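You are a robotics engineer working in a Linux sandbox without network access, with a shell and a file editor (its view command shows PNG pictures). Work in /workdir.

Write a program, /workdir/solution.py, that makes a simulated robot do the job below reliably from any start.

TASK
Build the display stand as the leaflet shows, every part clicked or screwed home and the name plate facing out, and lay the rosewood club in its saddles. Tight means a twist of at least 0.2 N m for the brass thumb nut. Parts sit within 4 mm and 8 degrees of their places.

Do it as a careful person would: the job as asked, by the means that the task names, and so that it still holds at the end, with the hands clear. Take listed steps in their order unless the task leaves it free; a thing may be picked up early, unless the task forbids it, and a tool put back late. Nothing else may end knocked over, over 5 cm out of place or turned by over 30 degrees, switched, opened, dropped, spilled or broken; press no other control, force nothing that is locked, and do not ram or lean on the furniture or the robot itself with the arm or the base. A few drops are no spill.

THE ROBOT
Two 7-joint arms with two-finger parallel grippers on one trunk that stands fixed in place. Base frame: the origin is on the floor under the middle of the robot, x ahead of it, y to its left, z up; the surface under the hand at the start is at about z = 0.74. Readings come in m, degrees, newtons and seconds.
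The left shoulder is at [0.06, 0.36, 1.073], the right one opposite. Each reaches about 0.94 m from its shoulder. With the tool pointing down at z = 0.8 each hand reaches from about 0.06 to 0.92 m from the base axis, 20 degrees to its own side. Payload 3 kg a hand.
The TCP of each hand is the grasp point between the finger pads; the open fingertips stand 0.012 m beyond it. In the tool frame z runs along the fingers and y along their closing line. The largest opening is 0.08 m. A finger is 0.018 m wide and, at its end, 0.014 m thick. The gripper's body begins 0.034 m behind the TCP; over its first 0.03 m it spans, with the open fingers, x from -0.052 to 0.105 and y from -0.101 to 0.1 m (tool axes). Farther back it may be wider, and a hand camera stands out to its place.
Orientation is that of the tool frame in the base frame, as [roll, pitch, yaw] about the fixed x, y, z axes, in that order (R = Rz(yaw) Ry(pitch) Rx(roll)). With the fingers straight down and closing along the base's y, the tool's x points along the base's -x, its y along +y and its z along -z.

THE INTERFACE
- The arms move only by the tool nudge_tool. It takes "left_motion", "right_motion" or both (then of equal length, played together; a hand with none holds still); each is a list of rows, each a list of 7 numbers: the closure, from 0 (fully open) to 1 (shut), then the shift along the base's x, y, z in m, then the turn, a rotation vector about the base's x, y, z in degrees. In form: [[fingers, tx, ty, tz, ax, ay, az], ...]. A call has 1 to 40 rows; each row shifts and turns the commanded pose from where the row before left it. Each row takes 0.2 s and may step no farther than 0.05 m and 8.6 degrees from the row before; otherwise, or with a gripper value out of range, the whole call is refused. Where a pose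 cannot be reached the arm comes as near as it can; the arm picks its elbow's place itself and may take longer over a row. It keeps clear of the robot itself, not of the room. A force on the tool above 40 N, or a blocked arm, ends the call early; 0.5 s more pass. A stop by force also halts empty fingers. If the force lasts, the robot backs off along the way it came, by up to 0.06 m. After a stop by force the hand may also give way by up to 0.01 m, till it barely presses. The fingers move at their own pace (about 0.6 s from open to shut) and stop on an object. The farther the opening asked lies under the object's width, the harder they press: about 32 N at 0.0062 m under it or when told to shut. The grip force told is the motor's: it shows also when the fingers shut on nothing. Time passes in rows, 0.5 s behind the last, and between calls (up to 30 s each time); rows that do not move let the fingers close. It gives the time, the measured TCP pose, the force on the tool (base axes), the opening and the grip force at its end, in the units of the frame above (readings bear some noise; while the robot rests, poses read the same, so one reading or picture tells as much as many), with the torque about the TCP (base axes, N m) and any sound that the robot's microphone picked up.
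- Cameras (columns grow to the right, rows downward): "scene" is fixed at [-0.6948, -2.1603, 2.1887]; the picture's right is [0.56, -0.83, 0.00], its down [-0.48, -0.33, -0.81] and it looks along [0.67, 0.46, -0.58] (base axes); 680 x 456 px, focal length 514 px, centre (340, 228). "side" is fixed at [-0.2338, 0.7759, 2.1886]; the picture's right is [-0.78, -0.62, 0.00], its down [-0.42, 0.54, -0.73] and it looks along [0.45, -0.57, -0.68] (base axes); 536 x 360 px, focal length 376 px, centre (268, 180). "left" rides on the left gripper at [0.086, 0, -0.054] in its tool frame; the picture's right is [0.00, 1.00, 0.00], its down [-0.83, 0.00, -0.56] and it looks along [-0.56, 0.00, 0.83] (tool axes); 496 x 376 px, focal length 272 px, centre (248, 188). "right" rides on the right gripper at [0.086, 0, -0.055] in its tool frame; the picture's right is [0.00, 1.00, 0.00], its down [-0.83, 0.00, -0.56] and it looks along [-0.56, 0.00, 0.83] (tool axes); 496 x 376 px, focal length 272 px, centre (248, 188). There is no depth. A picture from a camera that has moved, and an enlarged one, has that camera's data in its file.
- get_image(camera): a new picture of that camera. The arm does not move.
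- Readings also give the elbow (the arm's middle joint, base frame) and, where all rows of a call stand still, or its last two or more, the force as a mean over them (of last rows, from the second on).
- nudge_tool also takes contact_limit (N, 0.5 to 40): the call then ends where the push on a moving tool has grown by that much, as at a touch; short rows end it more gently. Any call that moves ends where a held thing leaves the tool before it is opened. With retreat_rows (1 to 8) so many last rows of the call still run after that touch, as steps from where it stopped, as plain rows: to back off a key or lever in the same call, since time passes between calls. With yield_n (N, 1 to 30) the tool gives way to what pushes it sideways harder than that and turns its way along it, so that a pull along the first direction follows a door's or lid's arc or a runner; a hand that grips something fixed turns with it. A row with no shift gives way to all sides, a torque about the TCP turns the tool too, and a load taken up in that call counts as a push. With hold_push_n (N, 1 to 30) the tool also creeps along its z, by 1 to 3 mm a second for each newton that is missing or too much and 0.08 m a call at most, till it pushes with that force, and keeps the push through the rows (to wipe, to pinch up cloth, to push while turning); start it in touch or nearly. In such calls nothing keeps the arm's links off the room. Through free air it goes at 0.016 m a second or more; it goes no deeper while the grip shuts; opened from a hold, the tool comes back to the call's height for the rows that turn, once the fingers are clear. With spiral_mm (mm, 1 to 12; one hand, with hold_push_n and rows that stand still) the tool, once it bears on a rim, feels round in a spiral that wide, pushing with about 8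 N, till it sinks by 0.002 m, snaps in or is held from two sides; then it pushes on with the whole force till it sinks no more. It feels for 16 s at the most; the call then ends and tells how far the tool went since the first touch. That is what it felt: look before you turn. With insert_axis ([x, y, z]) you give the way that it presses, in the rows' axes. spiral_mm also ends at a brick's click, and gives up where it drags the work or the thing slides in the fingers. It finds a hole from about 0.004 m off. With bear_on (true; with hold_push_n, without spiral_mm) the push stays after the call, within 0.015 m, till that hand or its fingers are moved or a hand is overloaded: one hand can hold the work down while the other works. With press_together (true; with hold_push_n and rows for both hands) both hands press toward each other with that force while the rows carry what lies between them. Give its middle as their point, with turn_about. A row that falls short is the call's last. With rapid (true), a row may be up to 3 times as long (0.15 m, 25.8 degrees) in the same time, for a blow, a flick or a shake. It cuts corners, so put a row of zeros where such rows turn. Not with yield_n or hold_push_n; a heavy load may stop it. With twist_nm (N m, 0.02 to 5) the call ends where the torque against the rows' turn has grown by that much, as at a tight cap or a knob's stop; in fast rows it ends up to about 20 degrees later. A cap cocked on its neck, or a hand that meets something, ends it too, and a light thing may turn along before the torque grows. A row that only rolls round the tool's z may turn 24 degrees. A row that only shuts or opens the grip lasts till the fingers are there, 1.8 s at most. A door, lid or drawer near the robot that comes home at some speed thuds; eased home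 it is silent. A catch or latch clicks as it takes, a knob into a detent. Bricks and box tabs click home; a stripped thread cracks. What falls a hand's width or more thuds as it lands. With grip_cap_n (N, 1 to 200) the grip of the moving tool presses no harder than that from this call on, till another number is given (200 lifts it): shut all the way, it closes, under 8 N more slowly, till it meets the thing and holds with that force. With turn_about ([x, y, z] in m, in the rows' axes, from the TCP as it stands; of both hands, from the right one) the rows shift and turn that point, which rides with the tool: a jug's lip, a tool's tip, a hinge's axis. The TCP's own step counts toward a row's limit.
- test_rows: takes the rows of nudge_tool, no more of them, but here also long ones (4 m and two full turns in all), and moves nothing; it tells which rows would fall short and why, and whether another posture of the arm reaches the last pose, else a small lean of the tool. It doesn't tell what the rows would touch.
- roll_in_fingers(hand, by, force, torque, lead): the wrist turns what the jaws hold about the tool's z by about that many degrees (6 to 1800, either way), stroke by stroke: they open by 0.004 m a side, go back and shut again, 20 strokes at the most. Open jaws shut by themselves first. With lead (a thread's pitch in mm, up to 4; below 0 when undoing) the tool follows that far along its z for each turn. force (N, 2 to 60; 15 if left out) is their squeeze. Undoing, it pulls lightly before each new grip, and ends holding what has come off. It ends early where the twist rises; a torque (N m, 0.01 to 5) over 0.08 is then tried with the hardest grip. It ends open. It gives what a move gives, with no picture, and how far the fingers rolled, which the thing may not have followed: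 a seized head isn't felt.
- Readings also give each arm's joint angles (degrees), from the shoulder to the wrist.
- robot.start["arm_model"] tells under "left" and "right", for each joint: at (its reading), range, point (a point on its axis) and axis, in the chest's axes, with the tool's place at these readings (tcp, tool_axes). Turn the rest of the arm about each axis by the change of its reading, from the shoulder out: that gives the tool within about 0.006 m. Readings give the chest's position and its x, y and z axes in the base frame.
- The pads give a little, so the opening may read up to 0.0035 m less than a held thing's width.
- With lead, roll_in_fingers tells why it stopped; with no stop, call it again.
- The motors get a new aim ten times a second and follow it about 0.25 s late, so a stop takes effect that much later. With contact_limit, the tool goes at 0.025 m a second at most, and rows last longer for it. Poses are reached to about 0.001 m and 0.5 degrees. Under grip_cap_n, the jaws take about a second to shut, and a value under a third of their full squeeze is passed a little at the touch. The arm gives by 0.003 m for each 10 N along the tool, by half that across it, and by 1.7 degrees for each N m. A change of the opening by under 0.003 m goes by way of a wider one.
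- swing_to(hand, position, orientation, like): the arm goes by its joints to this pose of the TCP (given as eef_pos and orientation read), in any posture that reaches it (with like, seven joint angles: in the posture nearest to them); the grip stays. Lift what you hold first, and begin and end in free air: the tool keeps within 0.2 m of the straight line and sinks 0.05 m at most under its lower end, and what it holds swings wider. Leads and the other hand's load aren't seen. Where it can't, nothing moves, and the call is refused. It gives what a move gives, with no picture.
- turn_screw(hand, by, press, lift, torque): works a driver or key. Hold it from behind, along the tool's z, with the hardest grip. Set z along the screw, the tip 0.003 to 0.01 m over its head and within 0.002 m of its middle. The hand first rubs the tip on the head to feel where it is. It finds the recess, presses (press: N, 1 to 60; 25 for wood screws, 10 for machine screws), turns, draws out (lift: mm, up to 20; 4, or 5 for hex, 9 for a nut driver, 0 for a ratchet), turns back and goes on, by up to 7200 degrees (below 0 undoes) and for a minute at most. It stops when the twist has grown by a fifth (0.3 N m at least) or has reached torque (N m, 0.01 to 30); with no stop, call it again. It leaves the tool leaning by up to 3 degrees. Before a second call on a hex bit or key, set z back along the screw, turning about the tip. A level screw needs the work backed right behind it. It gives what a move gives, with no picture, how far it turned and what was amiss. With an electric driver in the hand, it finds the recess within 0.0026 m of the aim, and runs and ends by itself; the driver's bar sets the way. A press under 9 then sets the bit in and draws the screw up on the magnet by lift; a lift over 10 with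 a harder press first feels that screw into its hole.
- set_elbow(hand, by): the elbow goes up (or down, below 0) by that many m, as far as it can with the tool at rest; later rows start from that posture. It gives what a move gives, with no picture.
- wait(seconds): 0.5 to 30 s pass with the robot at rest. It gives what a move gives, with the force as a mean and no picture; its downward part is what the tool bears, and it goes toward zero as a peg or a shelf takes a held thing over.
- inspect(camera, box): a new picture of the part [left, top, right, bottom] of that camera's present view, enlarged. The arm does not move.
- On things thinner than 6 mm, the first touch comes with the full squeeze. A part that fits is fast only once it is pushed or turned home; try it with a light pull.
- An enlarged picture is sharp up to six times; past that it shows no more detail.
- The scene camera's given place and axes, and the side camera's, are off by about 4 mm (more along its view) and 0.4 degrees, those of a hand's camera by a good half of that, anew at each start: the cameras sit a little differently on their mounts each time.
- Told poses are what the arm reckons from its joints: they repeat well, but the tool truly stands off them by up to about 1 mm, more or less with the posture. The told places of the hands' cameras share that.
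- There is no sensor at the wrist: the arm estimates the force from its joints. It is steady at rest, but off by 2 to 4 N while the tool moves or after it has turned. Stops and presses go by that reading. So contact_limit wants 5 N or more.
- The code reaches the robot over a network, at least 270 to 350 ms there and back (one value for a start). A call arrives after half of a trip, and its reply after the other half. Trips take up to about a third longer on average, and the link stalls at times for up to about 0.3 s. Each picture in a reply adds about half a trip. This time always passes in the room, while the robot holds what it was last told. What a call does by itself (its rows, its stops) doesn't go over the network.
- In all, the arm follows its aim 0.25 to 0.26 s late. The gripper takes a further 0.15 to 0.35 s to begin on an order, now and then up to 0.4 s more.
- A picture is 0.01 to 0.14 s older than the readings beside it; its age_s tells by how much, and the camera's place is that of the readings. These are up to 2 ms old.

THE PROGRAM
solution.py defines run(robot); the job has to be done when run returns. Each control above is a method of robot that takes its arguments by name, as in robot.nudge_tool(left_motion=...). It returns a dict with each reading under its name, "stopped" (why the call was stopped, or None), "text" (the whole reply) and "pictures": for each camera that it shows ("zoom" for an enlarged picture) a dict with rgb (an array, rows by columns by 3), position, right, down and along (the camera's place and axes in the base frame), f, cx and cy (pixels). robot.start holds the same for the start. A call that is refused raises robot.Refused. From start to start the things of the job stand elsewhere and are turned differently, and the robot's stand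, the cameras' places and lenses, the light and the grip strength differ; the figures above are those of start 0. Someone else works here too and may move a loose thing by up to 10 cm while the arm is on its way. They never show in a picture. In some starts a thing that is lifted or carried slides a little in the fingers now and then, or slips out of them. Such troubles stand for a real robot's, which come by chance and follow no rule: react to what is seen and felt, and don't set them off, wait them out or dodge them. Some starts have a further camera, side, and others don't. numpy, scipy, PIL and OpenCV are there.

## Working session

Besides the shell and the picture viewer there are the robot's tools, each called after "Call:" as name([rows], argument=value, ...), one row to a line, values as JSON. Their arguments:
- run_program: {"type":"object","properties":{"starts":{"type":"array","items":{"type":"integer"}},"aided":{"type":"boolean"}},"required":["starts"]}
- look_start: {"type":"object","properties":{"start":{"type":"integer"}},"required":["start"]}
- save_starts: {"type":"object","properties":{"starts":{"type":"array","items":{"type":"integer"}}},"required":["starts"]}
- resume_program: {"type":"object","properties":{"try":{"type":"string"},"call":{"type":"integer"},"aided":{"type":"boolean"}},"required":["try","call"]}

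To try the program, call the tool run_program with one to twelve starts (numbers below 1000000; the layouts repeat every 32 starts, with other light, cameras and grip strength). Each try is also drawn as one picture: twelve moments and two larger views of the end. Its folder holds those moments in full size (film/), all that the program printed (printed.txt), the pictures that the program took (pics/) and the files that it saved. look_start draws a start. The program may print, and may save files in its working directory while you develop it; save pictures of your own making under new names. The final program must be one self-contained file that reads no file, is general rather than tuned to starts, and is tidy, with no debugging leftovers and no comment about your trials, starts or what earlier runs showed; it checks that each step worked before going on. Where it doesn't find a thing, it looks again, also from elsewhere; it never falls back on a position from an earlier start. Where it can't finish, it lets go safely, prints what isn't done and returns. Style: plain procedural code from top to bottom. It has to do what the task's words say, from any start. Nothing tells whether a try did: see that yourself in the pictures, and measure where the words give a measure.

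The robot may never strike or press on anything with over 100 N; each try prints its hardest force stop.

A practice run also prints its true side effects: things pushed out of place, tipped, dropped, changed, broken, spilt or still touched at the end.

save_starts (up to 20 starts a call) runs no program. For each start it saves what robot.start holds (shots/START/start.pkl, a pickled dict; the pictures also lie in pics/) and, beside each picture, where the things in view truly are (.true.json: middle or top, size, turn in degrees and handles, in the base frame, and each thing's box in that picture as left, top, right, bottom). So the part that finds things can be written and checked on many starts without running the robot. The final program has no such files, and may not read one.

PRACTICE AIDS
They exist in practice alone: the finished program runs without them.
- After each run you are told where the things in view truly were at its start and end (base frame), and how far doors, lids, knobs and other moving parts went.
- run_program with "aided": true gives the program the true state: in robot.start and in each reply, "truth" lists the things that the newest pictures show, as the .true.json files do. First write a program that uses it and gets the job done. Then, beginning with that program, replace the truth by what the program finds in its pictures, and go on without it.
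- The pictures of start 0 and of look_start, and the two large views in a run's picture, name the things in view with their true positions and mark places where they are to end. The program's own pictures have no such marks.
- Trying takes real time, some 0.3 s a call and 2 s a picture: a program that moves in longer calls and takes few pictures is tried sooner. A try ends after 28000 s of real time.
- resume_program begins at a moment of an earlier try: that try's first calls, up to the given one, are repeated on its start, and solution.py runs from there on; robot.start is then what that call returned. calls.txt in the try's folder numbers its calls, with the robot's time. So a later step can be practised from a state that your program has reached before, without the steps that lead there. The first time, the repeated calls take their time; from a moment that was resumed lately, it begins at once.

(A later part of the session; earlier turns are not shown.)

```bash
cd /workdir && cat src/e_finding.py
```

```text
# ---------------------------------------------------------------- finding things on the table

def make_chart(views, low, high, cell_size):
    """A top view of the table between two corners, whose layers are worked out when they are first needed."""
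    xs, ys = (np.arange(low[axis], high[axis], cell_size) for axis in (0, 1))
    grid, parts = np.stack(np.meshgrid(xs, ys), -1), []
    points = np.dstack([grid, np.full(grid.shape[:2], cell['table'] + 0.02)])
    for view in views:
        rays = view['pose'][:3, 3] - points
        distance = np.linalg.norm(rays, axis=-1)
        rows, columns = np.nonzero(in_view(view, project(view, points), -30) & (rays[..., 2] > 0.45 * distance))
        if len(rows) > 50:
            window = slice(rows.min(), rows.max() + 1), slice(columns.min(), columns.max() + 1)
            blur = 0.35 * cell_size * view['f'] / np.median(distance[window])
            if blur > 1.5:
                view = dict(view, image=cv2.GaussianBlur(view['image'], (0, 0), blur))
            parts.append((view, window, (rays[..., 2] / distance ** 3)[window].astype(np.float32)))
    return dict(parts=parts, size=cell_size, grid=grid, layers={}, sheets={})


def seen_on_plane(chart, height):
    """For each view: its window of the chart, what it shows of a level plane there, and how well it shows it."""
    for view, window, weight in chart['parts']:
        lens = np.array([[view['f'], 0, view['centre'][0] - 0.5], [0, view['f'], view['centre'][1] - 0.5], [0, 0, 1]])
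        plane = np.c_[np.eye(3, 2) * chart['size'], np.r_[chart['grid'][window][0, 0], height] - view['pose'][:3, 3]]
        warp = dict(M=lens @ view['pose'][:3, :3].T @ plane, dsize=weight.shape[::-1], flags=cv2.WARP_INVERSE_MAP | 1)
        clear = cv2.erode(cv2.warpPerspective(view['clear'].astype(np.float32), **warp), np.ones((3, 3)))
        yield window, cv2.warpPerspective(view['image'], **warp), weight * (clear > 0.99)


def layer(chart, level):
    """The plane so many cells above the table, over all views: its colours, and the cosine and sine of twice the
    angle of its edges."""
    if level not in chart['layers']:
        sums, channels = np.zeros((*chart['grid'].shape[:2], 6), np.float32), np.ones((1, 3), np.float32)
        for window, top, weight in seen_on_plane(chart, cell['table'] + level * chart['size']):
            dx, dy = cv2.Sobel(top, -1, 1, 0, scale=1 / 8), cv2.Sobel(top, -1, 0, 1, scale=1 / 8)
            cos, sin = cv2.transform(dy * dy - dx * dx, channels), cv2.transform(-2 * dx * dy, channels)
            norm = cv2.magnitude(cos, sin) + 0.16 * cv2.transform(top, channels) + 9
            sums[window] += np.dstack([top, cos / norm, sin / norm, np.ones_like(norm)]) * weight[..., None]
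        chart['layers'][level] = (sums[..., :5] / (sums[..., 5:] + 1e-3)).astype(np.float16)
    return chart['layers'][level].astype(np.float32)


def evidence(chart, level, sought):
    """For each cell, from -64 to 64, how well it shows a stuff, or an edge that runs at so many times 15 degrees."""
    plane = layer(chart, level)
    if sought in COLOURS:
        return -64 * np.minimum(tint_error(plane[..., :3], sought), 1)
    return 64 * (plane[..., 3] * np.cos(sought * np.pi / 6) + plane[..., 4] * np.sin(sought * np.pi / 6))


def match_pattern(chart, points, sought, pad):
    """For each cell, the mean evidence for a pattern of points laid there."""
    cells, sheets = np.round(points / chart['size']).astype(int), chart['sheets']
    rows, columns = chart['grid'].shape[:2]
    common = (cells[:, 2] == cells[:, 2, None]).mean(1) > (0.05 if rows * columns > 20000 else 0)
    pattern = {(*place, what) for place, what, use in zip(cells.tolist(), sought, common) if use}
    score = np.zeros((rows, columns), np.int16)
    for x, y, level, what in pattern:
        if (level, what, pad) not in sheets:
            sheets[level, what, pad] = np.pad(evidence(chart, level, what).astype(np.int8), pad)
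        score += sheets[level, what, pad][pad + y:pad + y + rows, pad + x:pad + x + columns]
    return score / np.float32(64 * len(pattern))


def peaks(chart, merit, count, radius):
    """The highest cells of a map over the chart that lie at least so many cells apart."""
    merit = merit.copy()
    for _ in range(count):
        peak = np.unravel_index(merit.argmax(), merit.shape)
        yield peak
        merit[np.linalg.norm(chart['grid'] - chart['grid'][peak], axis=-1) < radius * chart['size']] = -np.inf


def candidates(chart, model, count, rest, floors, colour=0.5):
    """The likeliest poses, with their scores, of a shape that lies as at rest, with any yaw, on one of the floors."""
    places, tangents = outline(model, rest, 10 * UP)
    step, pad = min(12, np.degrees((3 if colour else 4.5) * chart['size'] / span(model))), int(span(model) / chart['size']) + 2
    options = [frame(floor * MM * UP, turn('z', yaw)) @ rest for floor in floors
               for yaw in np.arange(0, 360 if lean(rest) % 180 else model['period'] or 1, step)]
    best, choice = np.full(chart['grid'].shape[:2], -1, np.float32), np.zeros(chart['grid'].shape[:2], int)
    for number, pose in enumerate(options):
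        ways = np.round(heading(pose[:3, :3] @ tangents.T) / 15).astype(int) % 12
        score = match_pattern(chart, carry_points(pose, places), ways.tolist(), pad)
        if colour:
            stuffs = itertools.repeat(model['stuff'])
            score += colour * match_pattern(chart, carry_points(pose, model['marks']), stuffs, pad)
        choice[score > best] = number
        best = np.maximum(best, score)
    return [(shifted(options[choice[peak]], np.r_[chart['grid'][peak], cell['table']]), float(best[peak]))
            for peak in peaks(chart, best, count, 6)]


def find_table_top(views):
    """The outline of the table: the largest patch of its wood, less the darker shelf and sides that show below."""
    chart = make_chart(views, (0.1, -1), (1.3, 1), 0.004)
    colours = layer(chart, 0)[..., :3]
    wood = cv2.morphologyEx((tint_error(colours, 'table top') < 0.2).astype(np.uint8), cv2.MORPH_OPEN, np.ones((4, 4)))
    _, patches, sizes, _ = cv2.connectedComponentsWithStats(cv2.dilate(wood, np.ones((9, 9))))
    around = patches == 1 + sizes[1:, cv2.CC_STAT_AREA].argmax()
    places, slopes = chart['grid'][around], np.dstack(np.gradient(colours[..., 1])[::-1])[around]
    top = places[wood[around] > 0]
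    for side, fringe in (0, 0.13), (90, 0.07), (-90, 0.07):
        borders = []
        for inward in turn('z', side + np.arange(-5, 5.1, 0.5)[:, None])[:, :2, 0]:
            depths = (places @ inward).min() + np.arange(0, fringe, 0.004)
            steps = np.histogram(places @ inward, depths + 1e-4, weights=slopes @ inward)[0]
            borders.append((steps.max(), inward, depths[steps.argmax() + 1]))
        _, inward, depth = max(borders, key=lambda border: border[0])
        top = top[top @ inward > depth]
    return cv2.convexHull(top.astype(np.float32))


def from_table_edge(place):
    return cv2.pointPolygonTest(cell['table top'], (float(place[0]), float(place[1])), True)


def nudges_for(model):
    """Further poses to begin a fit from: shifted ones for an angular shape, turned ones for a lettered round one."""
    if model['lathe']:
        return [frame(rotation=turn('z', spin)) for spin in range(30, model['period'], 30)]
    return [frame(np.array(offset) * MM) for offset in ((5, 0, 0), (-5, 0, 0), (0, 6, 0), (0, -6, 0))]


def spin_doubt(model):
    return np.degrees(0.006 / span(model)) if model['period'] else 0.01


def lettering(plate, views, others):
    """How well the best view of the plate's front shows letters in their lines, and none on the strip below them."""
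    heights = np.array([3, 6, 9, 18, 26, 28, 30, 32])
    face = carry_points(plate['pose'], spots(range(-44, 45, 2), (-3,), heights))
    best, score = 0, 0.02
    for view in views:
        free, ray = in_sight(view, face, others).reshape(45, 8), unit(view['pose'][:3, 3] - face.mean(0))
        quality = -ray @ plate['pose'][:3, 1] * free.mean()
        if quality > max(best, 0.05):
            grey = sample(view['image'], project(view, face).reshape(45, 8, 2)).mean(2)
            contrast, free = np.minimum(np.abs(np.diff(np.log(grey + 5), axis=0)), 0.2), free[1:] & free[:-1]
            lines, strip = (contrast[free & rows].sum() / ((free & rows).sum() + 10) for rows in (heights > 12, heights < 12))
            best, score = quality, lines - strip
    return score


def as_it_reads(plate, views):
    """Of the four poses that give the plate the same outline, the one that its lettering shows."""
    centre = frame(plate['model']['bounds'].mean(0))
    poses = [plate['pose'] @ centre @ frame(rotation=turn('zx', angles)) @ inverse(centre)
             for angles in itertools.product((0, 180), repeat=2)]
    cell['letters'] = [round(float(lettering(dict(plate, pose=pose), views, cell['things'])), 3) for pose in poses]  # DEV
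    return max(poses, key=lambda pose: lettering(dict(plate, pose=pose), views, cell['things']))


def floors_at(place, others, radius):
    """The heights above the table, in mm, of the surfaces round a place; the widest ones come first."""
    across = np.linspace(-radius, radius, 7)
    columns = spots(across, across, np.arange(0.5, 100)) + (*place[:2], cell['table'])
    filled = distance_from(others, columns, 0.002).reshape(49, 100) < 0
    heights, counts = np.unique((filled * np.arange(1, 101)).max(1), return_counts=True)
    return heights[np.argsort(-counts)]


def set_on_floor(thing):
    """Puts an upright thing at just the height of the table or of a tray's floor, if it is near that."""
    in_tray = floors_at(middle(thing), [other for other in others_than(thing) if 'tray' in other['kind']], 0)[0] > 0
    floor = cell['table'] + thing['model']['floors'][-1 if in_tray else 0] * MM
    if abs(thing['pose'][2, 3] - floor) < 0.0035:
        thing['pose'][2, 3] = floor


def appraise(thing, views, others):
    """Fits a likely upright thing to the nearest of the views, and rates how well it shows in them."""
    model, probes = thing['model'], np.vstack([middle(thing), corners(thing)])
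    views = sorted((view for view in views if in_view(view, project(view, probes)).sum() > 1),
                   key=lambda view: np.linalg.norm(view['pose'][:3, 3] - probes[0]))[:5 if span(model) < 0.1 else 8]
    doubt, nudges = (4, 4, 2, 0.01, 0.01, spin_doubt(model)), [] if model['lathe'] else nudges_for(model)
    thing['pose'], share = fit(thing, views, others, doubt, (4, 2.5, 1.5), nudges)
    return share - 0.3 * colour_error(thing, views, others)


def overlaps(thing, others, share):
    """Whether over this share of a thing would lie within or under the others; trays only count among themselves."""
    inner = carry_points(thing['pose'], body_points(thing['model']))
    rivals = [other for other in others if ('tray' in other['kind']) == ('tray' in thing['kind'])]
    return any(np.mean(distance_from(rivals, inner + rise * UP) < -0.001) > share for rise in (0, 0.007))


def upright_things(chart, views, kind, count):
    """Things of a kind that may stand upright on the table, each with its rating."""
    model, rated = SHAPES[kind], []
    for pose, score in candidates(dict(chart, sheets={}), model, count, frame(), model['floors']):
        for flip in (0, 180) if model['period'] == 360 else (0,):
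            thing = make_thing(kind, pose @ frame(rotation=turn('z', flip)))
            rated.append((appraise(thing, views, cell['things']) + 0.3 * score, thing))
            thing['note'] = (round(score, 2), round(rated[-1][0], 2), cell.get('seen'))  # DEV
    cell['rated'] = cell.get('rated', []) + rated  # DEV
    return [(rating, thing) for rating, thing in rated if from_table_edge(middle(thing)) > -0.01]


def cell_size_for(kind):
    return 0.004 if span(SHAPES[kind]) > 0.15 else 0.002


def table_chart(views, cell_size):
    outline_points = cell['table top'][:, 0]
    return make_chart(views, outline_points.min(0) - 0.02, outline_points.max(0) + 0.02, cell_size)


def search(views, wanted):
    """Looks all over the table for the kinds listed, large ones first, and takes in the things that it finds."""
    found = []
    for size in 0.004, 0.002:
        kinds = [kind for kind in dict.fromkeys(wanted) if cell_size_for(kind) == size]
        chart = table_chart(views, size) if kinds else None
        rated = [entry for kind in kinds for entry in upright_things(chart, views, kind, 5 + 2 * wanted.count(kind))]
        for rating, thing in sorted(rated, key=lambda entry: -entry[0]):
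            lacking = wanted.count(thing['kind']) > sum(other['kind'] == thing['kind'] for other in found)
            if rating > 0.4 and lacking and not overlaps(thing, cell['things'], 0.12):
                found.append(thing)
                cell['things'].append(thing)
    return found


def leanings(model):
    """Rotations that, with any yaw after them, give all the ways in which a shape may come to lie."""
    if model['lathe']:
        return [turn('x', roll) for roll in range(0, 181, 15)]
    if span(model) < 0.1:
        tipped = itertools.product(range(0, 180, 30), np.arange(22.5, 180, 22.5))
        return [turn('zx', angles) for angles in [(0, 0), (0, 180), *tipped]]
    rolls = np.arange(-45, 46, 22.5) if model['stuff'] == 'red leather' else np.arange(0, 360, 22.5)
    return [turn('xy', angles) for angles in itertools.product(rolls, np.degrees(np.arange(-2, 3) * 0.012 / span(model)))]


def refined(kind, pose, views):
    """Fits a part that may lean to close views; gives its merit, the share of its edges that show, and the part."""
    part, others, model = make_thing(kind, pose), cell['things'], SHAPES[kind]
    tilt = np.degrees(0.006 / span(model))
    for doubt, reaches, nudges in ((4, 4, 4, 8, tilt, spin_doubt(model)), (4, 3, 2), ()), (
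            (2, 2, 2, 4, tilt / 2, spin_doubt(model)), (2.5, 1.5, 1, 0.7), nudges_for(model) if model['lathe'] else ()):
        part['pose'], share = fit(part, views, others, doubt, reaches, nudges)
    sunk = part['pose'][2, 3] - at_rest(model, part['pose'][:3, :3])[2, 3] < cell['table'] - 0.002
    count = edge_count(part, views, others)
    if sunk or count < 25 * len(views) or overlaps(part, others, 0.45):
        share = 0
    return (share - 0.3) * count, share, part


def recognise(kind, views, place, guess=None):
    """The part of this kind that close views show near a place, however it lies; None if they show none."""
    model, fits = SHAPES[kind], [] if guess is None else [refined(kind, guess, views)]
    if all(share < 0.6 for _, share, _ in fits):
        half = span(model) * 0.6 + 0.03
        chart = make_chart(views, place[:2] - half, place[:2] + half, cell_size_for(kind))
        floors = floors_at(place, cell['things'], 25)[:3]
        rough = [candidates(chart, model, 1, at_rest(model, rotation), [floor], colour=0)[0]
                 for rotation in leanings(model) for floor in floors]
        fits += [refined(kind, pose, views) for pose, _ in sorted(rough, key=lambda entry: -entry[1])[:20]]
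    merit, share, part = max(fits, key=lambda entry: entry[0])
    if kind == 'plate' and share > 0.45:
        part = refined(kind, as_it_reads(part, views), views)[2]
        print('      letters', cell['letters'])  # DEV
    cell['fits'] = fits  # DEV
    note('recognise', make_thing(kind, part['pose'] if guess is None else guess), part['pose'], share, merit, views)  # DEV
    return part if share > 0.45 else None


def without_known_things(view):
    """The view with the parts that are known, loose or mounted, masked out."""
    clear = view['clear'].astype(np.uint8)
    mounted = [make_thing(kind, cell['stand']['pose'] @ frame(np.array(foot) * MM)) for kind, foot, _ in cell['done']]
    for thing in mounted + [thing for thing in cell['things'] if 'widths' in thing['model']]:
        if thing['kind'] not in ('panel', 'club'):
            pixels = project(view, corners(thing, 0.001)).clip(-5000, 5000)
            cv2.fillConvexPoly(clear, cv2.convexHull(pixels.astype(np.int32)), 0)
    return dict(view, clear=clear > 0)


def changed_places(before, after, count):
    """The places at which the later views show the most edges that the earlier ones don't."""
    charts = [table_chart([without_known_things(view) for view in views], 0.002) for views in (before, after)]
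    fresh = 0
    for level in 2, 5, 8, 16:
        old, new = (np.linalg.norm(layer(chart, level)[..., 3:], axis=-1) for chart in charts)
        fresh = np.maximum(fresh, cv2.GaussianBlur(np.maximum(new - cv2.dilate(old, np.ones((3, 3))), 0), (0, 0), 6))
    cell['fresh'] = fresh  # DEV
    on_table = cv2.fillConvexPoly(0 * fresh, ((cell['table top'] - charts[0]['grid'][0, 0]) / 0.002).astype(np.int32), 1)
    return [np.r_[charts[0]['grid'][peak], cell['table']] for peak in peaks(charts[0], fresh * on_table, count, 22)]
```

```bash
cd /workdir && cat src/f_planning.py
```

```text
# ---------------------------------------------------------------- planning grips and ways

# Boxes round a finger (from its pad outward) and round the rest of the hand: two corners and a spacing, in mm.
FINGER_BOXES = [((-9, 0, -8), (9, 14.5, 12), 4), ((-10, 7, -20), (10, 22, -8), 6), ((-12, 8, -34), (12, 29, -20), 6)]
BODY_BOXES = [((-32, -101, -70), (32, 101, -34), 9), ((-52, -18, -70), (105, 18, -34), 9),
              ((-55, -100, -130), (105, 100, -100), 30), ((-60, -60, -300), (60, 60, -130), 40)]
FINGER, HAND_BODY = (np.vstack([skin(*box) for box in boxes]) for boxes in (FINGER_BOXES, BODY_BOXES))
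SLACK = 0.009  # how much wider than a part the fingers open
DETOUR = 0.4  # the cost of setting a part down on the way


def other_hand(hand):
    return HANDS[1 - HANDS.index(hand)]


def finger_points(gap):
    finger = FINGER + (0, gap / 2, 0)
    return np.vstack([finger, finger * (1, -1, 1)])


def hand_points(gap):
    return np.vstack([finger_points(gap), HAND_BODY])


def hand_as_thing(pose, gap):
    boxes = [np.array(box[:2]) for box in BODY_BOXES]
    boxes += [(np.array(box[:2]) + (0, gap / 2 / MM, 0)) * (1, side, 1) for box in FINGER_BOXES for side in (-1, 1)]
    solids = [np.r_[box.mean(0), np.ptp(box, axis=0) / 2, 0, 0] * MM for box in boxes]
    return dict(kind='hand', model=shape([np.zeros((0, 13))], solids, None, None, 360), pose=pose)


def room_for(points, obstacles):
    """1 where the points have room all round, though they may be just above a floor; 0 where they touch."""
    rooms = [distance_from(obstacles, points + rise * UP, room).min() / room
             for rise, room in ((0.002, 0.001), (0.006, 0.006))]
    return min(*rooms, (points[:, 2].min() + 0.002 - cell['table']) / 0.001)


def raised(pose):
    """The pose from which the empty hand passes over all but the leaflet."""
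    standing = [thing for thing in cell['things'] if thing['kind'] != 'leaflet' and 'held' not in thing]
    ceiling = max([corners(thing)[:, 2].max() for thing in standing] + [cell['table'] + 0.08])
    lowest = carry_points(pose, hand_points(0.04))[:, 2].min()
    return shifted(pose, max(ceiling + 0.018 - lowest, 0) * UP)


def make_grip(pose, width, cost):
    """A grip: the tool's pose in the part's frame, the part's width there (given in mm), and how awkward it is."""
    return dict(pose=pose, width=width * MM, cost=cost)


def fits_hand(model, grip):
    """Whether the shape is clear of the open fingers and of the palm."""
    points = carry_points(grip['pose'], finger_points(grip['width'] + SLACK))
    palm = carry_points(grip['pose'], HAND_BODY[HAND_BODY[:, 2] > -0.05])
    return distance_to(model['solids'], points).min() > 0.0005 and distance_to(model['solids'], palm).min() > 0.003


def grips(part):
    """The ways to hold a part so that it can be put in its seat, plain ones first."""
    model, found = part['model'], []
    tilts = [(pitch, 0) for pitch in range(-50, 51, 10)]
    tilts += list(itertools.product((-20, 0, 20), (-16, -8, 8, 16))) if part['kind'] == 'club' else []
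    for (rank, handle), (yaw, width), (pitch, roll) in itertools.product(
            enumerate(model['handles']), model['widths'].items(), tilts):
        pose = tool_pose(np.array(handle) * MM, yaw, pitch, roll)
        tips = carry_points(pose, finger_points(width * MM + SLACK))
        pose = shifted(pose, (pose[2, 3] - 0.012 - tips[:, 2].min()) * UP)
        found.append(make_grip(pose, width, (pitch / 42) ** 2 + (roll / 25) ** 2 + 0.06 * rank))
    return sorted((grip for grip in found if fits_hand(model, grip)), key=lambda grip: grip['cost'])


def was_refused(hand, place):
    return any(hand == other and apart(place, pose) < 0.006 and np.linalg.norm(turn_between(place, pose)) < 8
               for other, pose in cell['refused'])


def best_stance(hand, grip, pose, period, obstacles):
    """Of the turns that leave a part at this pose the same, the one that suits the grip best, with its rating."""
    options = []
    for spin in range(0, 360, period or 15):
        turned = pose @ frame(rotation=turn('z', spin))
        place = turned @ grip['pose']
        ease = min(1.6 - 3 * abs(place[2, 1]), (-place[2, 2] - 0.1) / 0.3)
        if ease > 0 and reach_margin(hand, place) > 0 and not was_refused(hand, place):
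            options.append((min(ease, arm_ease(hand, place)), turned))
    best = 0, None
    for ease, turned in sorted(options, key=lambda option: -option[0]):
        if ease > best[0]:
            place = turned @ grip['pose']
            room = room_for(carry_points(place, hand_points(grip['width'] + SLACK)), obstacles)
            rating = min(ease, room, arm_ease(hand, raised(place)) if room > best[0] else 0)
            best = max(best, (rating, turned), key=lambda entry: entry[0])
    return best


def obstacles_for(part, pose):
    return [thing for thing in others_than(part) if distance_from([thing], pose[None, :3, 3], 0.3)[0] < 0.27]


def stances(part, pose, choice, period, only=None):
    """For each hand and each of the grips that can hold the part at this pose: the cost, and the pose turned to suit."""
    obstacles, found = obstacles_for(part, pose), {}
    for (number, grip), hand in itertools.product(enumerate(choice), HANDS):
        if only is None or (hand, number) in only:
            rating, turned = best_stance(hand, grip, pose, period, obstacles)
            if rating > 0.1:
                found[hand, number] = dict(cost=2 * (1 - rating) ** 2 + grip['cost'] / 2, pose=turned, grip=grip)
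    return found


def best_move(part, sources, targets):
    """A plan: the part, the hand and its grip, the part's poses before and after, and how it is to rest meanwhile."""
    plans = [dict(part=part, hand=key[0], grip=sources[key]['grip'], source=sources[key]['pose'], rest=np.eye(3),
                  target=targets[key]['pose'], cost=sources[key]['cost'] + targets[key]['cost'])
             for key in sources if key in targets]
    return min(plans, key=lambda plan: plan['cost'], default=dict(cost=np.inf))


def free_spots(part, count, rest, hands):
    """Poses on the bare table where the part, turned by rest and any yaw, could wait; those in easy reach first."""
    low, high = cell['table top'][:, 0].min(0), cell['table top'][:, 0].max(0)
    places = spots(*(np.arange(a, b, 7) for a, b in zip(low / MM, high / MM)), (cell['table'] / MM + 6,))
    from_edge, others = np.array([from_table_edge(place) for place in places]), others_than(part)
    reach = np.array([np.linalg.norm(places[:, :2] - cell['shoulder'][hand][:2], axis=1) for hand in hands])
    merit = np.minimum(distance_from(others, places, 0.09), 1.3 * from_edge)
    merit -= np.maximum(reach.max(0) - 0.72, 0) / 3 + np.maximum(0.36 - reach.min(0), 0) / 3
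    body, resting, chosen = body_points(part['model'], 8), at_rest(part['model'], rest), []
    for _ in range(count):
        chosen.append(places[merit.argmax()])
        merit[np.linalg.norm(places - chosen[-1], axis=1) < 0.05] = -np.inf
    yaws = range(0, 360 if lean(resting) > 1 else part['model']['period'] or 1, 45)
    for nearer, (x, y, _), yaw in itertools.product((0, 0.012), chosen, yaws):
        pose = frame((x - nearer, y, cell['table']), turn('z', yaw)) @ resting
        points = carry_points(pose, body)
        on_table = from_table_edge((x - nearer, y)) > 0.02 and min(map(from_table_edge, points[::3])) > -0.008
        if on_table and distance_from(others, points).min() > 0.008:
            yield pose


def brink(place, width):
    """1 at the table's edge and beyond; it fades over this width."""
    return np.exp(-max(from_table_edge(place), 0) / width)


def resting_places(part, hand, grip, rest, least):
    """The free spots at which the hand can put the part down with at least this rating."""
    period = 360 if lean(frame(rotation=rest)) > 1 else part['model']['period']
    for spot in free_spots(part, 16, rest, [hand]):
        rating, pose = best_stance(hand, grip, spot, period, obstacles_for(part, spot))
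        if rating > least:
            yield pose


def choose_plan(parts, seat):
    """The best way to bring one of the parts to the seat, or else to a spot from where it can go there."""
    best = dict(cost=np.inf)
    for part in parts:
        choice, period = grips(part), part['model']['period']
        sources, targets = stances(part, part['pose'], choice, period), stances(part, seat, choice, period)
        for target in targets.values():
            target['cost'] += target['grip']['cost'] + 3 * (part['kind'] == 'nut' and target['grip']['cost'] > 0)
        best = min(best, dict(best_move(part, sources, targets), aim='seat'), key=lambda plan: plan['cost'])
        least = sum(min((stance['cost'] for stance in end.values()), default=np.inf) for end in (sources, targets))
        for spot in free_spots(part, 14, np.eye(3), HANDS):
            if best['cost'] <= least + DETOUR + 0.2:
                break
            between = stances(part, spot, choice, period, sources.keys() | targets.keys())
            first = best_move(part, sources, between)
            cost = first['cost'] + DETOUR + brink(spot[:2, 3], 0.02) + best_move(part, between, targets)['cost']
            best = min(best, dict(first, aim='table', cost=cost), key=lambda plan: plan['cost'])
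    return best if best['cost'] < np.inf else None


def loose_grips(part):
    """Grips from all sides for a part that has fallen over, or lies too close to something."""
    model, upward, found = part['model'], part['pose'][2, :3], []
    level = heading(upward) if model['lathe'] else 0
    yaws = dict.fromkeys(range(0, 180, 30), model['widths'][0]) if model['lathe'] else model['widths']
    clamps = [(turn('z', level + yaw)[:, 1], width) for yaw, width in yaws.items() if yaw < 180]
    thickness = np.ptp(model['bounds'][:, 2]) / MM
    if thickness < 45:
        clamps.append((UP, thickness))
    cheeks = [((np.array([0, 1.0, 0]), 7), cheek) for cheek in model['cheeks']]
    for (across, width), waist in [*itertools.product(clamps, model['waists']), *cheeks]:
        if abs(across @ upward) > 0.45:
            continue
        down = unit(across * (across @ upward) - upward)
        for side, pitch, back in itertools.product((-1, 1), range(-60, 61, 10), (0, 4, 8, 10)):
            rotation = np.transpose([np.cross(side * across, down), side * across, down]) @ turn('y', pitch)
            pose = frame((waist - back * rotation[:, 2]) * MM, rotation)
            found.append(make_grip(pose, width, (pitch / 60) ** 2 + (back / 14) ** 2 + 0.3 * (waist in model['cheeks'])))
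    return [grip for grip in found if fits_hand(model, grip)]


def toppling_plans(part, hand, grip):
    """Ways to turn the part about the fingers' closing line and put it down so that it falls back on its foot."""
    across, points = grip['pose'][:3, 1], carry_points(grip['pose'], hand_points(grip['width'] + SLACK))
    for residual in range(-part['model']['steady'], part['model']['steady'] + 1, 10) if abs(across[2]) < 0.1 else ():
        rest = Rotation.from_rotvec(across * residual, degrees=True).as_matrix()
        place = at_rest(part['model'], rest)
        if carry_points(place, points)[:, 2].min() > 0.001 and (place @ grip['pose'])[2, 2] < -0.25:
            yield dict(rest=rest, cost=(residual / 40) ** 2 + 1 + (place @ grip['pose'])[2, 2])


def taking_grips(part, grip):
    """The grips by which the other hand can take the part from this one, to stand it upright."""
    giver = hand_as_thing(grip['pose'], grip['width'] + SLACK)
    for other in grips(part):
        for spin in range(0, 360, part['model']['period'] or 30) if other['cost'] < 0.6 else ():
            pose = frame(rotation=turn('z', spin)) @ other['pose']
            if pose[:3, 2] @ grip['pose'][:3, 2] < 0.1:
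                points = carry_points(pose, hand_points(other['width'] + SLACK))
                if all(distance_from([giver], points - back * pose[:3, 2], 0.01).min() > 0.004 for back in (0, 0.015)):
                    yield dict(other, pose=pose)


def meeting_pose(part, giver, given, taken):
    """A pose of the part in the air before the robot at which both hands hold it with ease, or None."""
    between = unit(taken['pose'][:3, 2] - given['pose'][:3, 2])
    aligned = Rotation.align_vectors([(0, SIDE[giver], 0)], [between])[0].as_matrix()
    best = 0.4, None
    for angle in range(0, 360, 15):
        rotation = turn('y', angle) @ aligned
        pose = frame((0.42, 0, cell['table'] + 0.3) - rotation @ part['model']['bounds'].mean(0), rotation)
        tools = [(giver, pose @ given['pose']), (other_hand(giver), pose @ taken['pose'])]
        if not any(was_refused(*entry) for entry in tools):
            rating = min(min(arm_ease(hand, place), 0.8) - place[2, 2] for hand, place in tools)
            best = max(best, (rating, pose), key=lambda entry: entry[0])
    return best[1]


def righting_plan(part):
    """A way to stand a fallen part up: by turning the wrist, or with the other hand, or first to move it clear."""
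    found = stances(part, part['pose'], loose_grips(part), 360)
    picks = [dict(stance, part=part, hand=hand, source=part['pose'], rest=part['pose'][:3, :3], aim='table')
             for (hand, _), stance in sorted(found.items(), key=lambda entry: entry[1]['cost'])]
    topples = [dict(pick, rest=plan['rest'], cost=pick['cost'] + plan['cost'])
               for pick in picks for plan in toppling_plans(part, pick['hand'], pick['grip'])]
    for plan in sorted(topples, key=lambda plan: plan['cost'])[:12]:
        for target in resting_places(part, plan['hand'], plan['grip'], plan['rest'], 0.5):
            return dict(plan, target=target)
    for pick in picks[:150] if lean(part['pose']) > 60 else ():
        for taken in itertools.islice(taking_grips(part, pick['grip']), 6):
            target = meeting_pose(part, pick['hand'], pick['grip'], taken)
            if target is not None:
                return dict(pick, aim='other hand', target=target, taken=taken)
    for pick in picks[:12]:
        for target in resting_places(part, pick['hand'], pick['grip'], pick['rest'], 0.3):
            return dict(pick, target=target)
    return None


def dragging_plan(part):
    """A way to draw a part that is hemmed in to where it can be gripped, with the fingertips pressed on its top."""
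    model, pose, others = part['model'], part['pose'], others_than(part)
    body = carry_points(pose, np.vstack([body_points(model), model['edges'][:, :3]]))
    waist = carry_points(pose, np.array(model['waists'][-1]) * MM)
    top = np.r_[waist[:2], body[np.linalg.norm((body - waist)[:, :2], axis=1) < 0.01, 2].max() + 0.013]
    presses = [make_grip(inverse(pose) @ tool_pose(top, yaw, pitch), 0, (pitch / 42) ** 2)
               for yaw in range(0, 360, 30) for pitch in (0, 20, 35)]
    sources, choice = stances(part, pose, presses, 360), grips(part) if lean(pose) < 20 else loose_grips(part)
    touching = min(distance_from(others, body + 0.002 * UP).min(), 0) - 0.0003
    for distances in (0.03, 0.015), (0.05, 0.08):
        plans = []
        for distance, bearing in itertools.product(distances, range(0, 360, 30)):
            shift = distance * turn('z', bearing)[:, 0]
            swept = np.vstack([body + 0.002 * UP + shift * share for share in np.linspace(0, 1, int(distance / 0.003))])
            if distance_from(others, swept, 0.001).min() > touching and from_table_edge(middle(part) + shift) > 0.02:
                target = shifted(pose, shift)
                plan = best_move(part, sources, stances(part, target, presses, 360))
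                gripping = min((stance['cost'] for stance in stances(part, target, choice, 360).values()), default=np.inf)
                plans.append(dict(plan, aim='drag', cost=plan['cost'] + 3 * gripping + brink(middle(part) + shift, 0.02)))
        if any(plan['cost'] < 4 for plan in plans):
            return min(plans, key=lambda plan: plan['cost'])
    return None


def route(hand, start, goal):
    """The poses by which the empty hand goes up and across to above goal, round the leaflet and its shoulder."""
    ends = raised(start), raised(goal)
    first, last = (np.r_[pose[:3, 3], tool_angles(hand, pose)] for pose in ends)
    points, leaflets = hand_points(WIDEST)[::5], things_of('leaflet')
    best = -np.inf, None
    for share, radius in [(0.5, None), *itertools.product((0.5, 0.2, 0.8), (0.55, 0.45, 0.38))]:
        via = first + (last - first) * share
        if radius:
            via[:2] = cell['shoulder'][hand][:2] + radius * unit(via[:2] - cell['shoulder'][hand][:2])
        stops = np.vstack([np.linspace(first, via, 7), np.linspace(via, last, 7)])
        path = [tool_pose(stop[:3], *stop[3:]) for stop in stops]
        rating = min(min(arm_ease(hand, pose) + 0.3, distance_from(leaflets, carry_points(pose, points)).min() / 0.03)
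                     for pose in path)
        if rating > best[0] + 0.05:
            best = rating, [path[7]] if radius else []
        if rating > 0.95:
            break
    return [ends[0], *best[1], ends[1]]


def map_cells(points):
    """The column and row of the height map under each of the points."""
    return np.clip((points[..., :2] + (0.2, 1.2)) / 0.004, 0, (399, 599)).astype(np.int32)


def height_map(things):
    """For cells of 4 mm: the top of the tallest of the things within 12 mm, or else a little over the table."""
    heights = np.full((600, 400), cell['table'] + 0.006, np.float32)
    boxes = [carry_points(thing['pose'], solid[:3] + FOOTPRINT * (solid[3:6] + solid[7]))
             for thing in things for solid in thing['model']['solids']]
    for box in sorted(boxes, key=lambda box: box[:, 2].max()):
        cv2.fillConvexPoly(heights, cv2.convexHull(map_cells(box)), float(box[:, 2].max()))
    return cv2.dilate(heights, cv2.getStructuringElement(cv2.MORPH_ELLIPSE, (7, 7)))


def room_to_slide(part, grasp):
    """How far a part can slide down in the fingers and still be held, with the tool at this pose in its frame."""
    return np.clip(part['model']['bounds'][1, 2] - grasp[2, 3] + 0.011, 0.006, 0.023)


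def low_route(hand, start, goal, part, grip):
    """The poses by which a part is carried to above goal: just over what is in the way, and off the table's edge."""
    heights, load = height_map(others_than(part)), carry_points(inverse(grip['pose']), body_points(part['model'], 9))
    points, arms = np.vstack([load, hand_points(grip['width'])[::3]]), np.linalg.norm(load, axis=1)
    margins = np.full(len(points), 0.012)
    margins[:len(load)] = max(0.012, room_to_slide(part, grip['pose']) + 0.006) + 0.08 * arms
    first, last = (np.r_[pose[:3, 3], tool_angles(hand, pose)] for pose in (start, goal))
    across, options = unit(np.cross(UP, (last - first)[:3])), []
    for share, aside in [(0.5, 0), *itertools.product((0.2, 0.5, 0.8), (-0.18, -0.12, -0.06, 0.06, 0.12, 0.18))]:
        via, stops = first + (last - first) * share + np.r_[aside * across, 0, 0, 0], [first]
        for begin, end in (first, via), (via, last):
            sweep = np.radians(np.linalg.norm((end - begin)[3:])) * max(arms.max(), 0.1)
            stops += list(np.linspace(begin, end, int((np.linalg.norm((end - begin)[:2]) + sweep) / 0.012) + 2)[1:])
        path = [tool_pose((*stop[:2], 0), *stop[3:]) for stop in stops]
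        placed = np.array([carry_points(pose, points) for pose in path])
        columns, rows = np.moveaxis(map_cells(placed), -1, 0)
        levels = (heights[rows, columns] + margins - placed[..., 2]).max(1)
        levels[[0, -1]] = np.maximum(levels[[0, -1]], (first[2], last[2]))
        steps = np.arange(len(path))
        levels = (levels - 0.01 * np.maximum(np.abs(steps - steps[:, None]) - 1, 0)).max(1)
        path = [shifted(pose, level * UP) for pose, level in zip(path, levels)]
        fall = levels + placed[:, :len(load), 2].min(1) - cell['table']
        strain = sum(max(0.5 - arm_ease(hand, pose), 0) ** 2 for pose in path[::3])
        options.append((fall @ [1 + 5 * brink(stop, 0.06) for stop in stops] + 20 * strain, path))
    return min(options, key=lambda option: option[0])[1]


def vantage_poses(place, size):
    """A hand, and poses from which its camera sees a thing of this size at a place from three different sides."""
    options = {hand: [] for hand in HANDS}
    for yaw, (back, pitch) in itertools.product(range(0, 360, 20), ((-0.04, -20), (0.03, 5), (0.08, 15), (0.14, 30))):
        away = np.array([-back, 0, 0.11]) * max(1, size / 0.17)
        pose = raised(tool_pose(place + turn('z', yaw) @ away, yaw, pitch))
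        eye = carry_points(pose, cell['mount']['left'][:3, 3])
        sight_line = np.linspace(place + 0.015 * UP, eye, 30)[2:]
        if (distance_from(cell['things'], sight_line, 0.001).min() > 0
                and distance_from(things_of('leaflet'), carry_points(pose, hand_points(WIDEST)[::3])).min() > 0.02):
            for hand in HANDS:
                if arm_ease(hand, pose) > 0.8:
                    options[hand].append((pose, unit(eye - place)))
    hand = max(HANDS, key=lambda hand: len(options[hand]))
    trios = itertools.combinations(options[hand][::len(options[hand]) // 30 + 1], min(3, len(options[hand])))
    best = max(trios, key=lambda trio: min((-a[1] @ b[1] for a, b in itertools.combinations(trio, 2)), default=0)
               - 1.5 * sum(abs(ray[2] - 0.8) for _, ray in trio))
    return hand, sorted((pose for pose, _ in best), key=lambda pose: tool_angles(hand, pose)[0])
```

```bash
cd /workdir && cat src/g_looking.py
```

```text
# ---------------------------------------------------------------- getting about, and looking

FIXTURES = ['plinth', 'leaflet', 'brass tray', 'pillar tray']
NEAR_ROWS = (0.42, -22), (0.56, -15)


def park(hand):
    """Takes an arm out of the other's way, and brings its elbow back on top."""
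    rest = tool_pose((0.36, 0.6 * SIDE[hand], 1.02), 0)
    if apart(tool(hand), rest) > 0.02:
        move(hand, *route(hand, tool(hand), rest), pace=0.049, settle=0)
    if np.abs(reading(hand, 'joint angles')[[2, 4]]).max() > 25 or apart(tool(hand), rest) > 0.02:
        try:
            command('swing_to', hand=hand, position=rest[:3, 3].tolist(), orientation=[180, 0, 180],
                    like=[-39, -15, 0, 140, 0, 55, -39])
        except cell['robot'].Refused:
            print('    refused swing')  # DEV
            move(hand, rest)


def travel(hand, goal):
    """Takes the empty hand to above the goal."""
    park(other_hand(hand))
    return move(hand, *route(hand, tool(hand), goal))


def lookouts(rows):
    """The hands and poses from which the table is surveyed, for rows of x and pitch."""
    return [(hand, tool_pose((x, y * SIDE[hand], cell['table'] + 0.23), 0, pitch)) for hand in HANDS
            for number, (x, pitch) in enumerate(rows) for y in (0.54, 0.32, 0.1)[::1 - 2 * (number % 2)]]


def tour(stops):
    views = []
    for hand, pose in stops:
        ask_gap(hand, WIDEST)
        travel(hand, pose)
        views.append(dict(take_view(hand), stop=(hand, pose)))
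    return views


def find_plinth(views):
    """Finds the table's outline and the plinth in the views, or else in further ones; tells whether it has."""
    for rows in ((0.62, 0),), ((0.5, -5), (0.62, -15)), None:
        cell['table top'] = find_table_top(views)
        if search(views, ['plinth']):
            cell['stand'] = things_of('plinth')[0]
            return True
        if rows:
            views += tour(lookouts(rows))
    return False


def survey():
    """Sets up both cameras and finds all things of the job; tells whether the plinth was among them."""
    for hand in HANDS:
        park(hand)
    cell['overview'] = views = []
    for hand in HANDS:
        stops = [stop for stop in lookouts(NEAR_ROWS) if stop[0] == hand]
        for _, pose in stops[1:4]:
            travel(hand, pose)
            if calibrate(hand) > 0.8:
                break
        views += tour(stops)
    if not find_plinth(views):
        return False
    views += tour(lookouts([(min(cell['stand']['pose'][0, 3] + 0.11, 0.76), -5)])[::-1])
    cell['table top'] = find_table_top(views)
    search(views, FIXTURES[1:] + [kind for kind, _, _ in STEPS])
    cell['table'] += np.median([min(thing['pose'][2, 3] - cell['table'] - np.array(thing['model']['floors']) * MM, key=abs)
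                                for thing in cell['things']])
    for thing in cell['things']:
        set_on_floor(thing)
    report()  # DEV
    return True


def survey_again():
    """Goes round the lookouts once more, and takes note where a large thing has been moved; gives the views."""
    views = tour(sorted((view['stop'] for view in cell['overview']), key=lambda stop: stop[0]))
    for kind in FIXTURES + ['club']:
        known = [thing for thing in things_of(kind) if 'held' not in thing]
        rest, cell['things'] = cell['things'], others_than(*known)
        found = search(views, [kind]) if known or kind in FIXTURES else []
        cell['things'] = rest + found * (not known)
        for thing, fresh in zip(known, found):
            print('    again', kind, (fresh['pose'] - thing['pose'])[:3, 3] * 1e3, fresh['note'][:2])  # DEV
            if kind == 'plinth' and thing['pose'][:3, 0] @ fresh['pose'][:3, 0] < 0:
                fresh['pose'] = fresh['pose'] @ frame(rotation=turn('z', 180))
            if apart(thing['pose'], fresh['pose']) > 0.004 or abs(turn_between(thing['pose'], fresh['pose'])[2]) > 1:
                thing['pose'] = fresh['pose']
                set_on_floor(thing)
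    return views


def examine(kind, place, guess=None):
    """Looks at a place from three sides, and takes in a part of this kind that lies there; gives it or None."""
    model, views = SHAPES[kind], []
    place = np.r_[place[:2], cell['table'] + floors_at(place, cell['things'], 0)[0] * MM + 0.01]
    hand, poses = vantage_poses(place, span(model))
    for pose in poses:
        ask_gap(hand, WIDEST)
        travel(hand, pose)
        around = place + FOOTPRINT * (span(model) * 0.6 + 0.025) * (1, 1, 0.4)
        views.append(take_view(hand, around))
        if kind == 'club' and guess is not None:
            views += [take_view(hand, carry_points(guess, end[:3]) + 0.05 * FOOTPRINT) for end in model['solids'][[0, -1]]]
    part = recognise(kind, views, place, guess) if views else None
    print('! examine', kind, place[:2], part and (part['pose'][:3, 3], round(lean(part['pose']))))  # DEV
    if part:
        part['examined'] = True
        cell['things'].append(part)
    return part


def look_for(kind):
    """Surveys the table for a part that has gone astray, and examines the likely places; tells whether it is found."""
    views = survey_again()
    changed, seen = changed_places(cell['overview'], views, 8), []
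    for more in None, ((0.36, -10), (0.66, 10)):
        views += tour(lookouts(more)) if more else []
        rated = upright_things(table_chart(views, cell_size_for(kind)), views, kind, 8)
        rated = sorted((entry for entry in rated if not overlaps(entry[1], cell['things'], 0.3)), key=lambda entry: -entry[0])
        likely = [middle(thing) for rating, thing in rated if rating > 0.6]
        for place in likely + changed + [middle(thing) for _, thing in rated[:4]]:
            if all(np.linalg.norm((place - other)[:2]) > 0.015 for other in seen):
                seen.append(place)
                if examine(kind, place):
                    return True
    return False


def find_again(part, place, guess=None):
    """Gives up what is known of a part's pose and looks for it, first at this place."""
    cell['things'] = others_than(part)
    found = examine(part['kind'], place, guess)
    if not found:
        look_for(part['kind'])
    return found


def still_there(hand, part):
    """Takes a close picture of a part at rest and corrects its pose; tells whether it is in the picture."""
    model, views = part['model'], [take_view(hand, corners(part, 0.012))]
    doubt, nudges = (4, 4, 0.3, 0.01, 0.01, spin_doubt(model)), nudges_for(model)
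    if lean(part['pose']) > 1 or part['kind'] == 'club':
        doubt, nudges = (1, 1, 1, 0.5, 0.5, spin_doubt(model) / 4), []
    pose, share = fit(part, views, others_than(part), doubt, (5, 3, 1.5, 1), nudges)
    note('look', part, pose, share, share, views)  # DEV
    if share > 0.45:
        part['pose'] = pose
    return share > (0.2 if 'faint' in part else 0.45)


def sight_stand(views):
    """Corrects the pose of the stand; tells whether it is in the pictures."""
    stand = cell['stand']
    if edge_count(stand, views, others_than(stand)) < 150:
        return True
    level = frame((*stand['pose'][:2, 3], cell['table'] + 0.024), turn('z', heading(stand['pose'][:3, 0])))
    doubt, reaches = (5, 5, 0.7, 0.2, 0.2, 1.5), (7, 4, 2.5, 1.5, 1)
    pose, share = fit(dict(stand, pose=level), views, others_than(stand), doubt, reaches)
    note('stand', stand, pose, share, share, views)  # DEV
    if share > 0.3:
        stand['pose'] = pose
    return share > 0.3


def sight_held(part, view, hidden_behind=()):
    """Corrects the pose of a held part, which may have slid down or swung in the fingers; tells whether it shows."""
    grasp, others, spin = tool(part['hand']), others_than(part) + list(hidden_behind), spin_doubt(part['model'])
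    if part['kind'] == 'club':  # so near the camera that it fills the picture
        return True
    pose, share = fit(part, [view], others, (2, 2, 0.7, 1, 1, min(spin, 1)), (4, 2.5, 1.5, 1, 0.7))
    depths = np.arange(0, room_to_slide(part, inverse(part['held'])) + 0.002, 0.003)
    slides = [inverse(part['pose']) @ shifted(grasp, -depth * UP) @ frame(rotation=turn('y', swing)) @ part['held']
              for depth, swing in itertools.product(depths, (0, -6, 6, -12, 12))]
    slid, better = fit(part, [view], others, (2, 2, 2, 3, 3, min(spin, 3)), (3, 2, 1.2, 0.7), slides * (share < 0.7))
    if better > share + 0.12:
        print('      SLID', part['kind'], round(share, 2), round(better, 2))  # DEV
        pose, share = slid, better
    note('held', part, pose, share, share, [view])  # DEV
    if share > 0.45:
        part['pose'], part['held'] = pose, inverse(grasp) @ pose
    return share > 0.45
```

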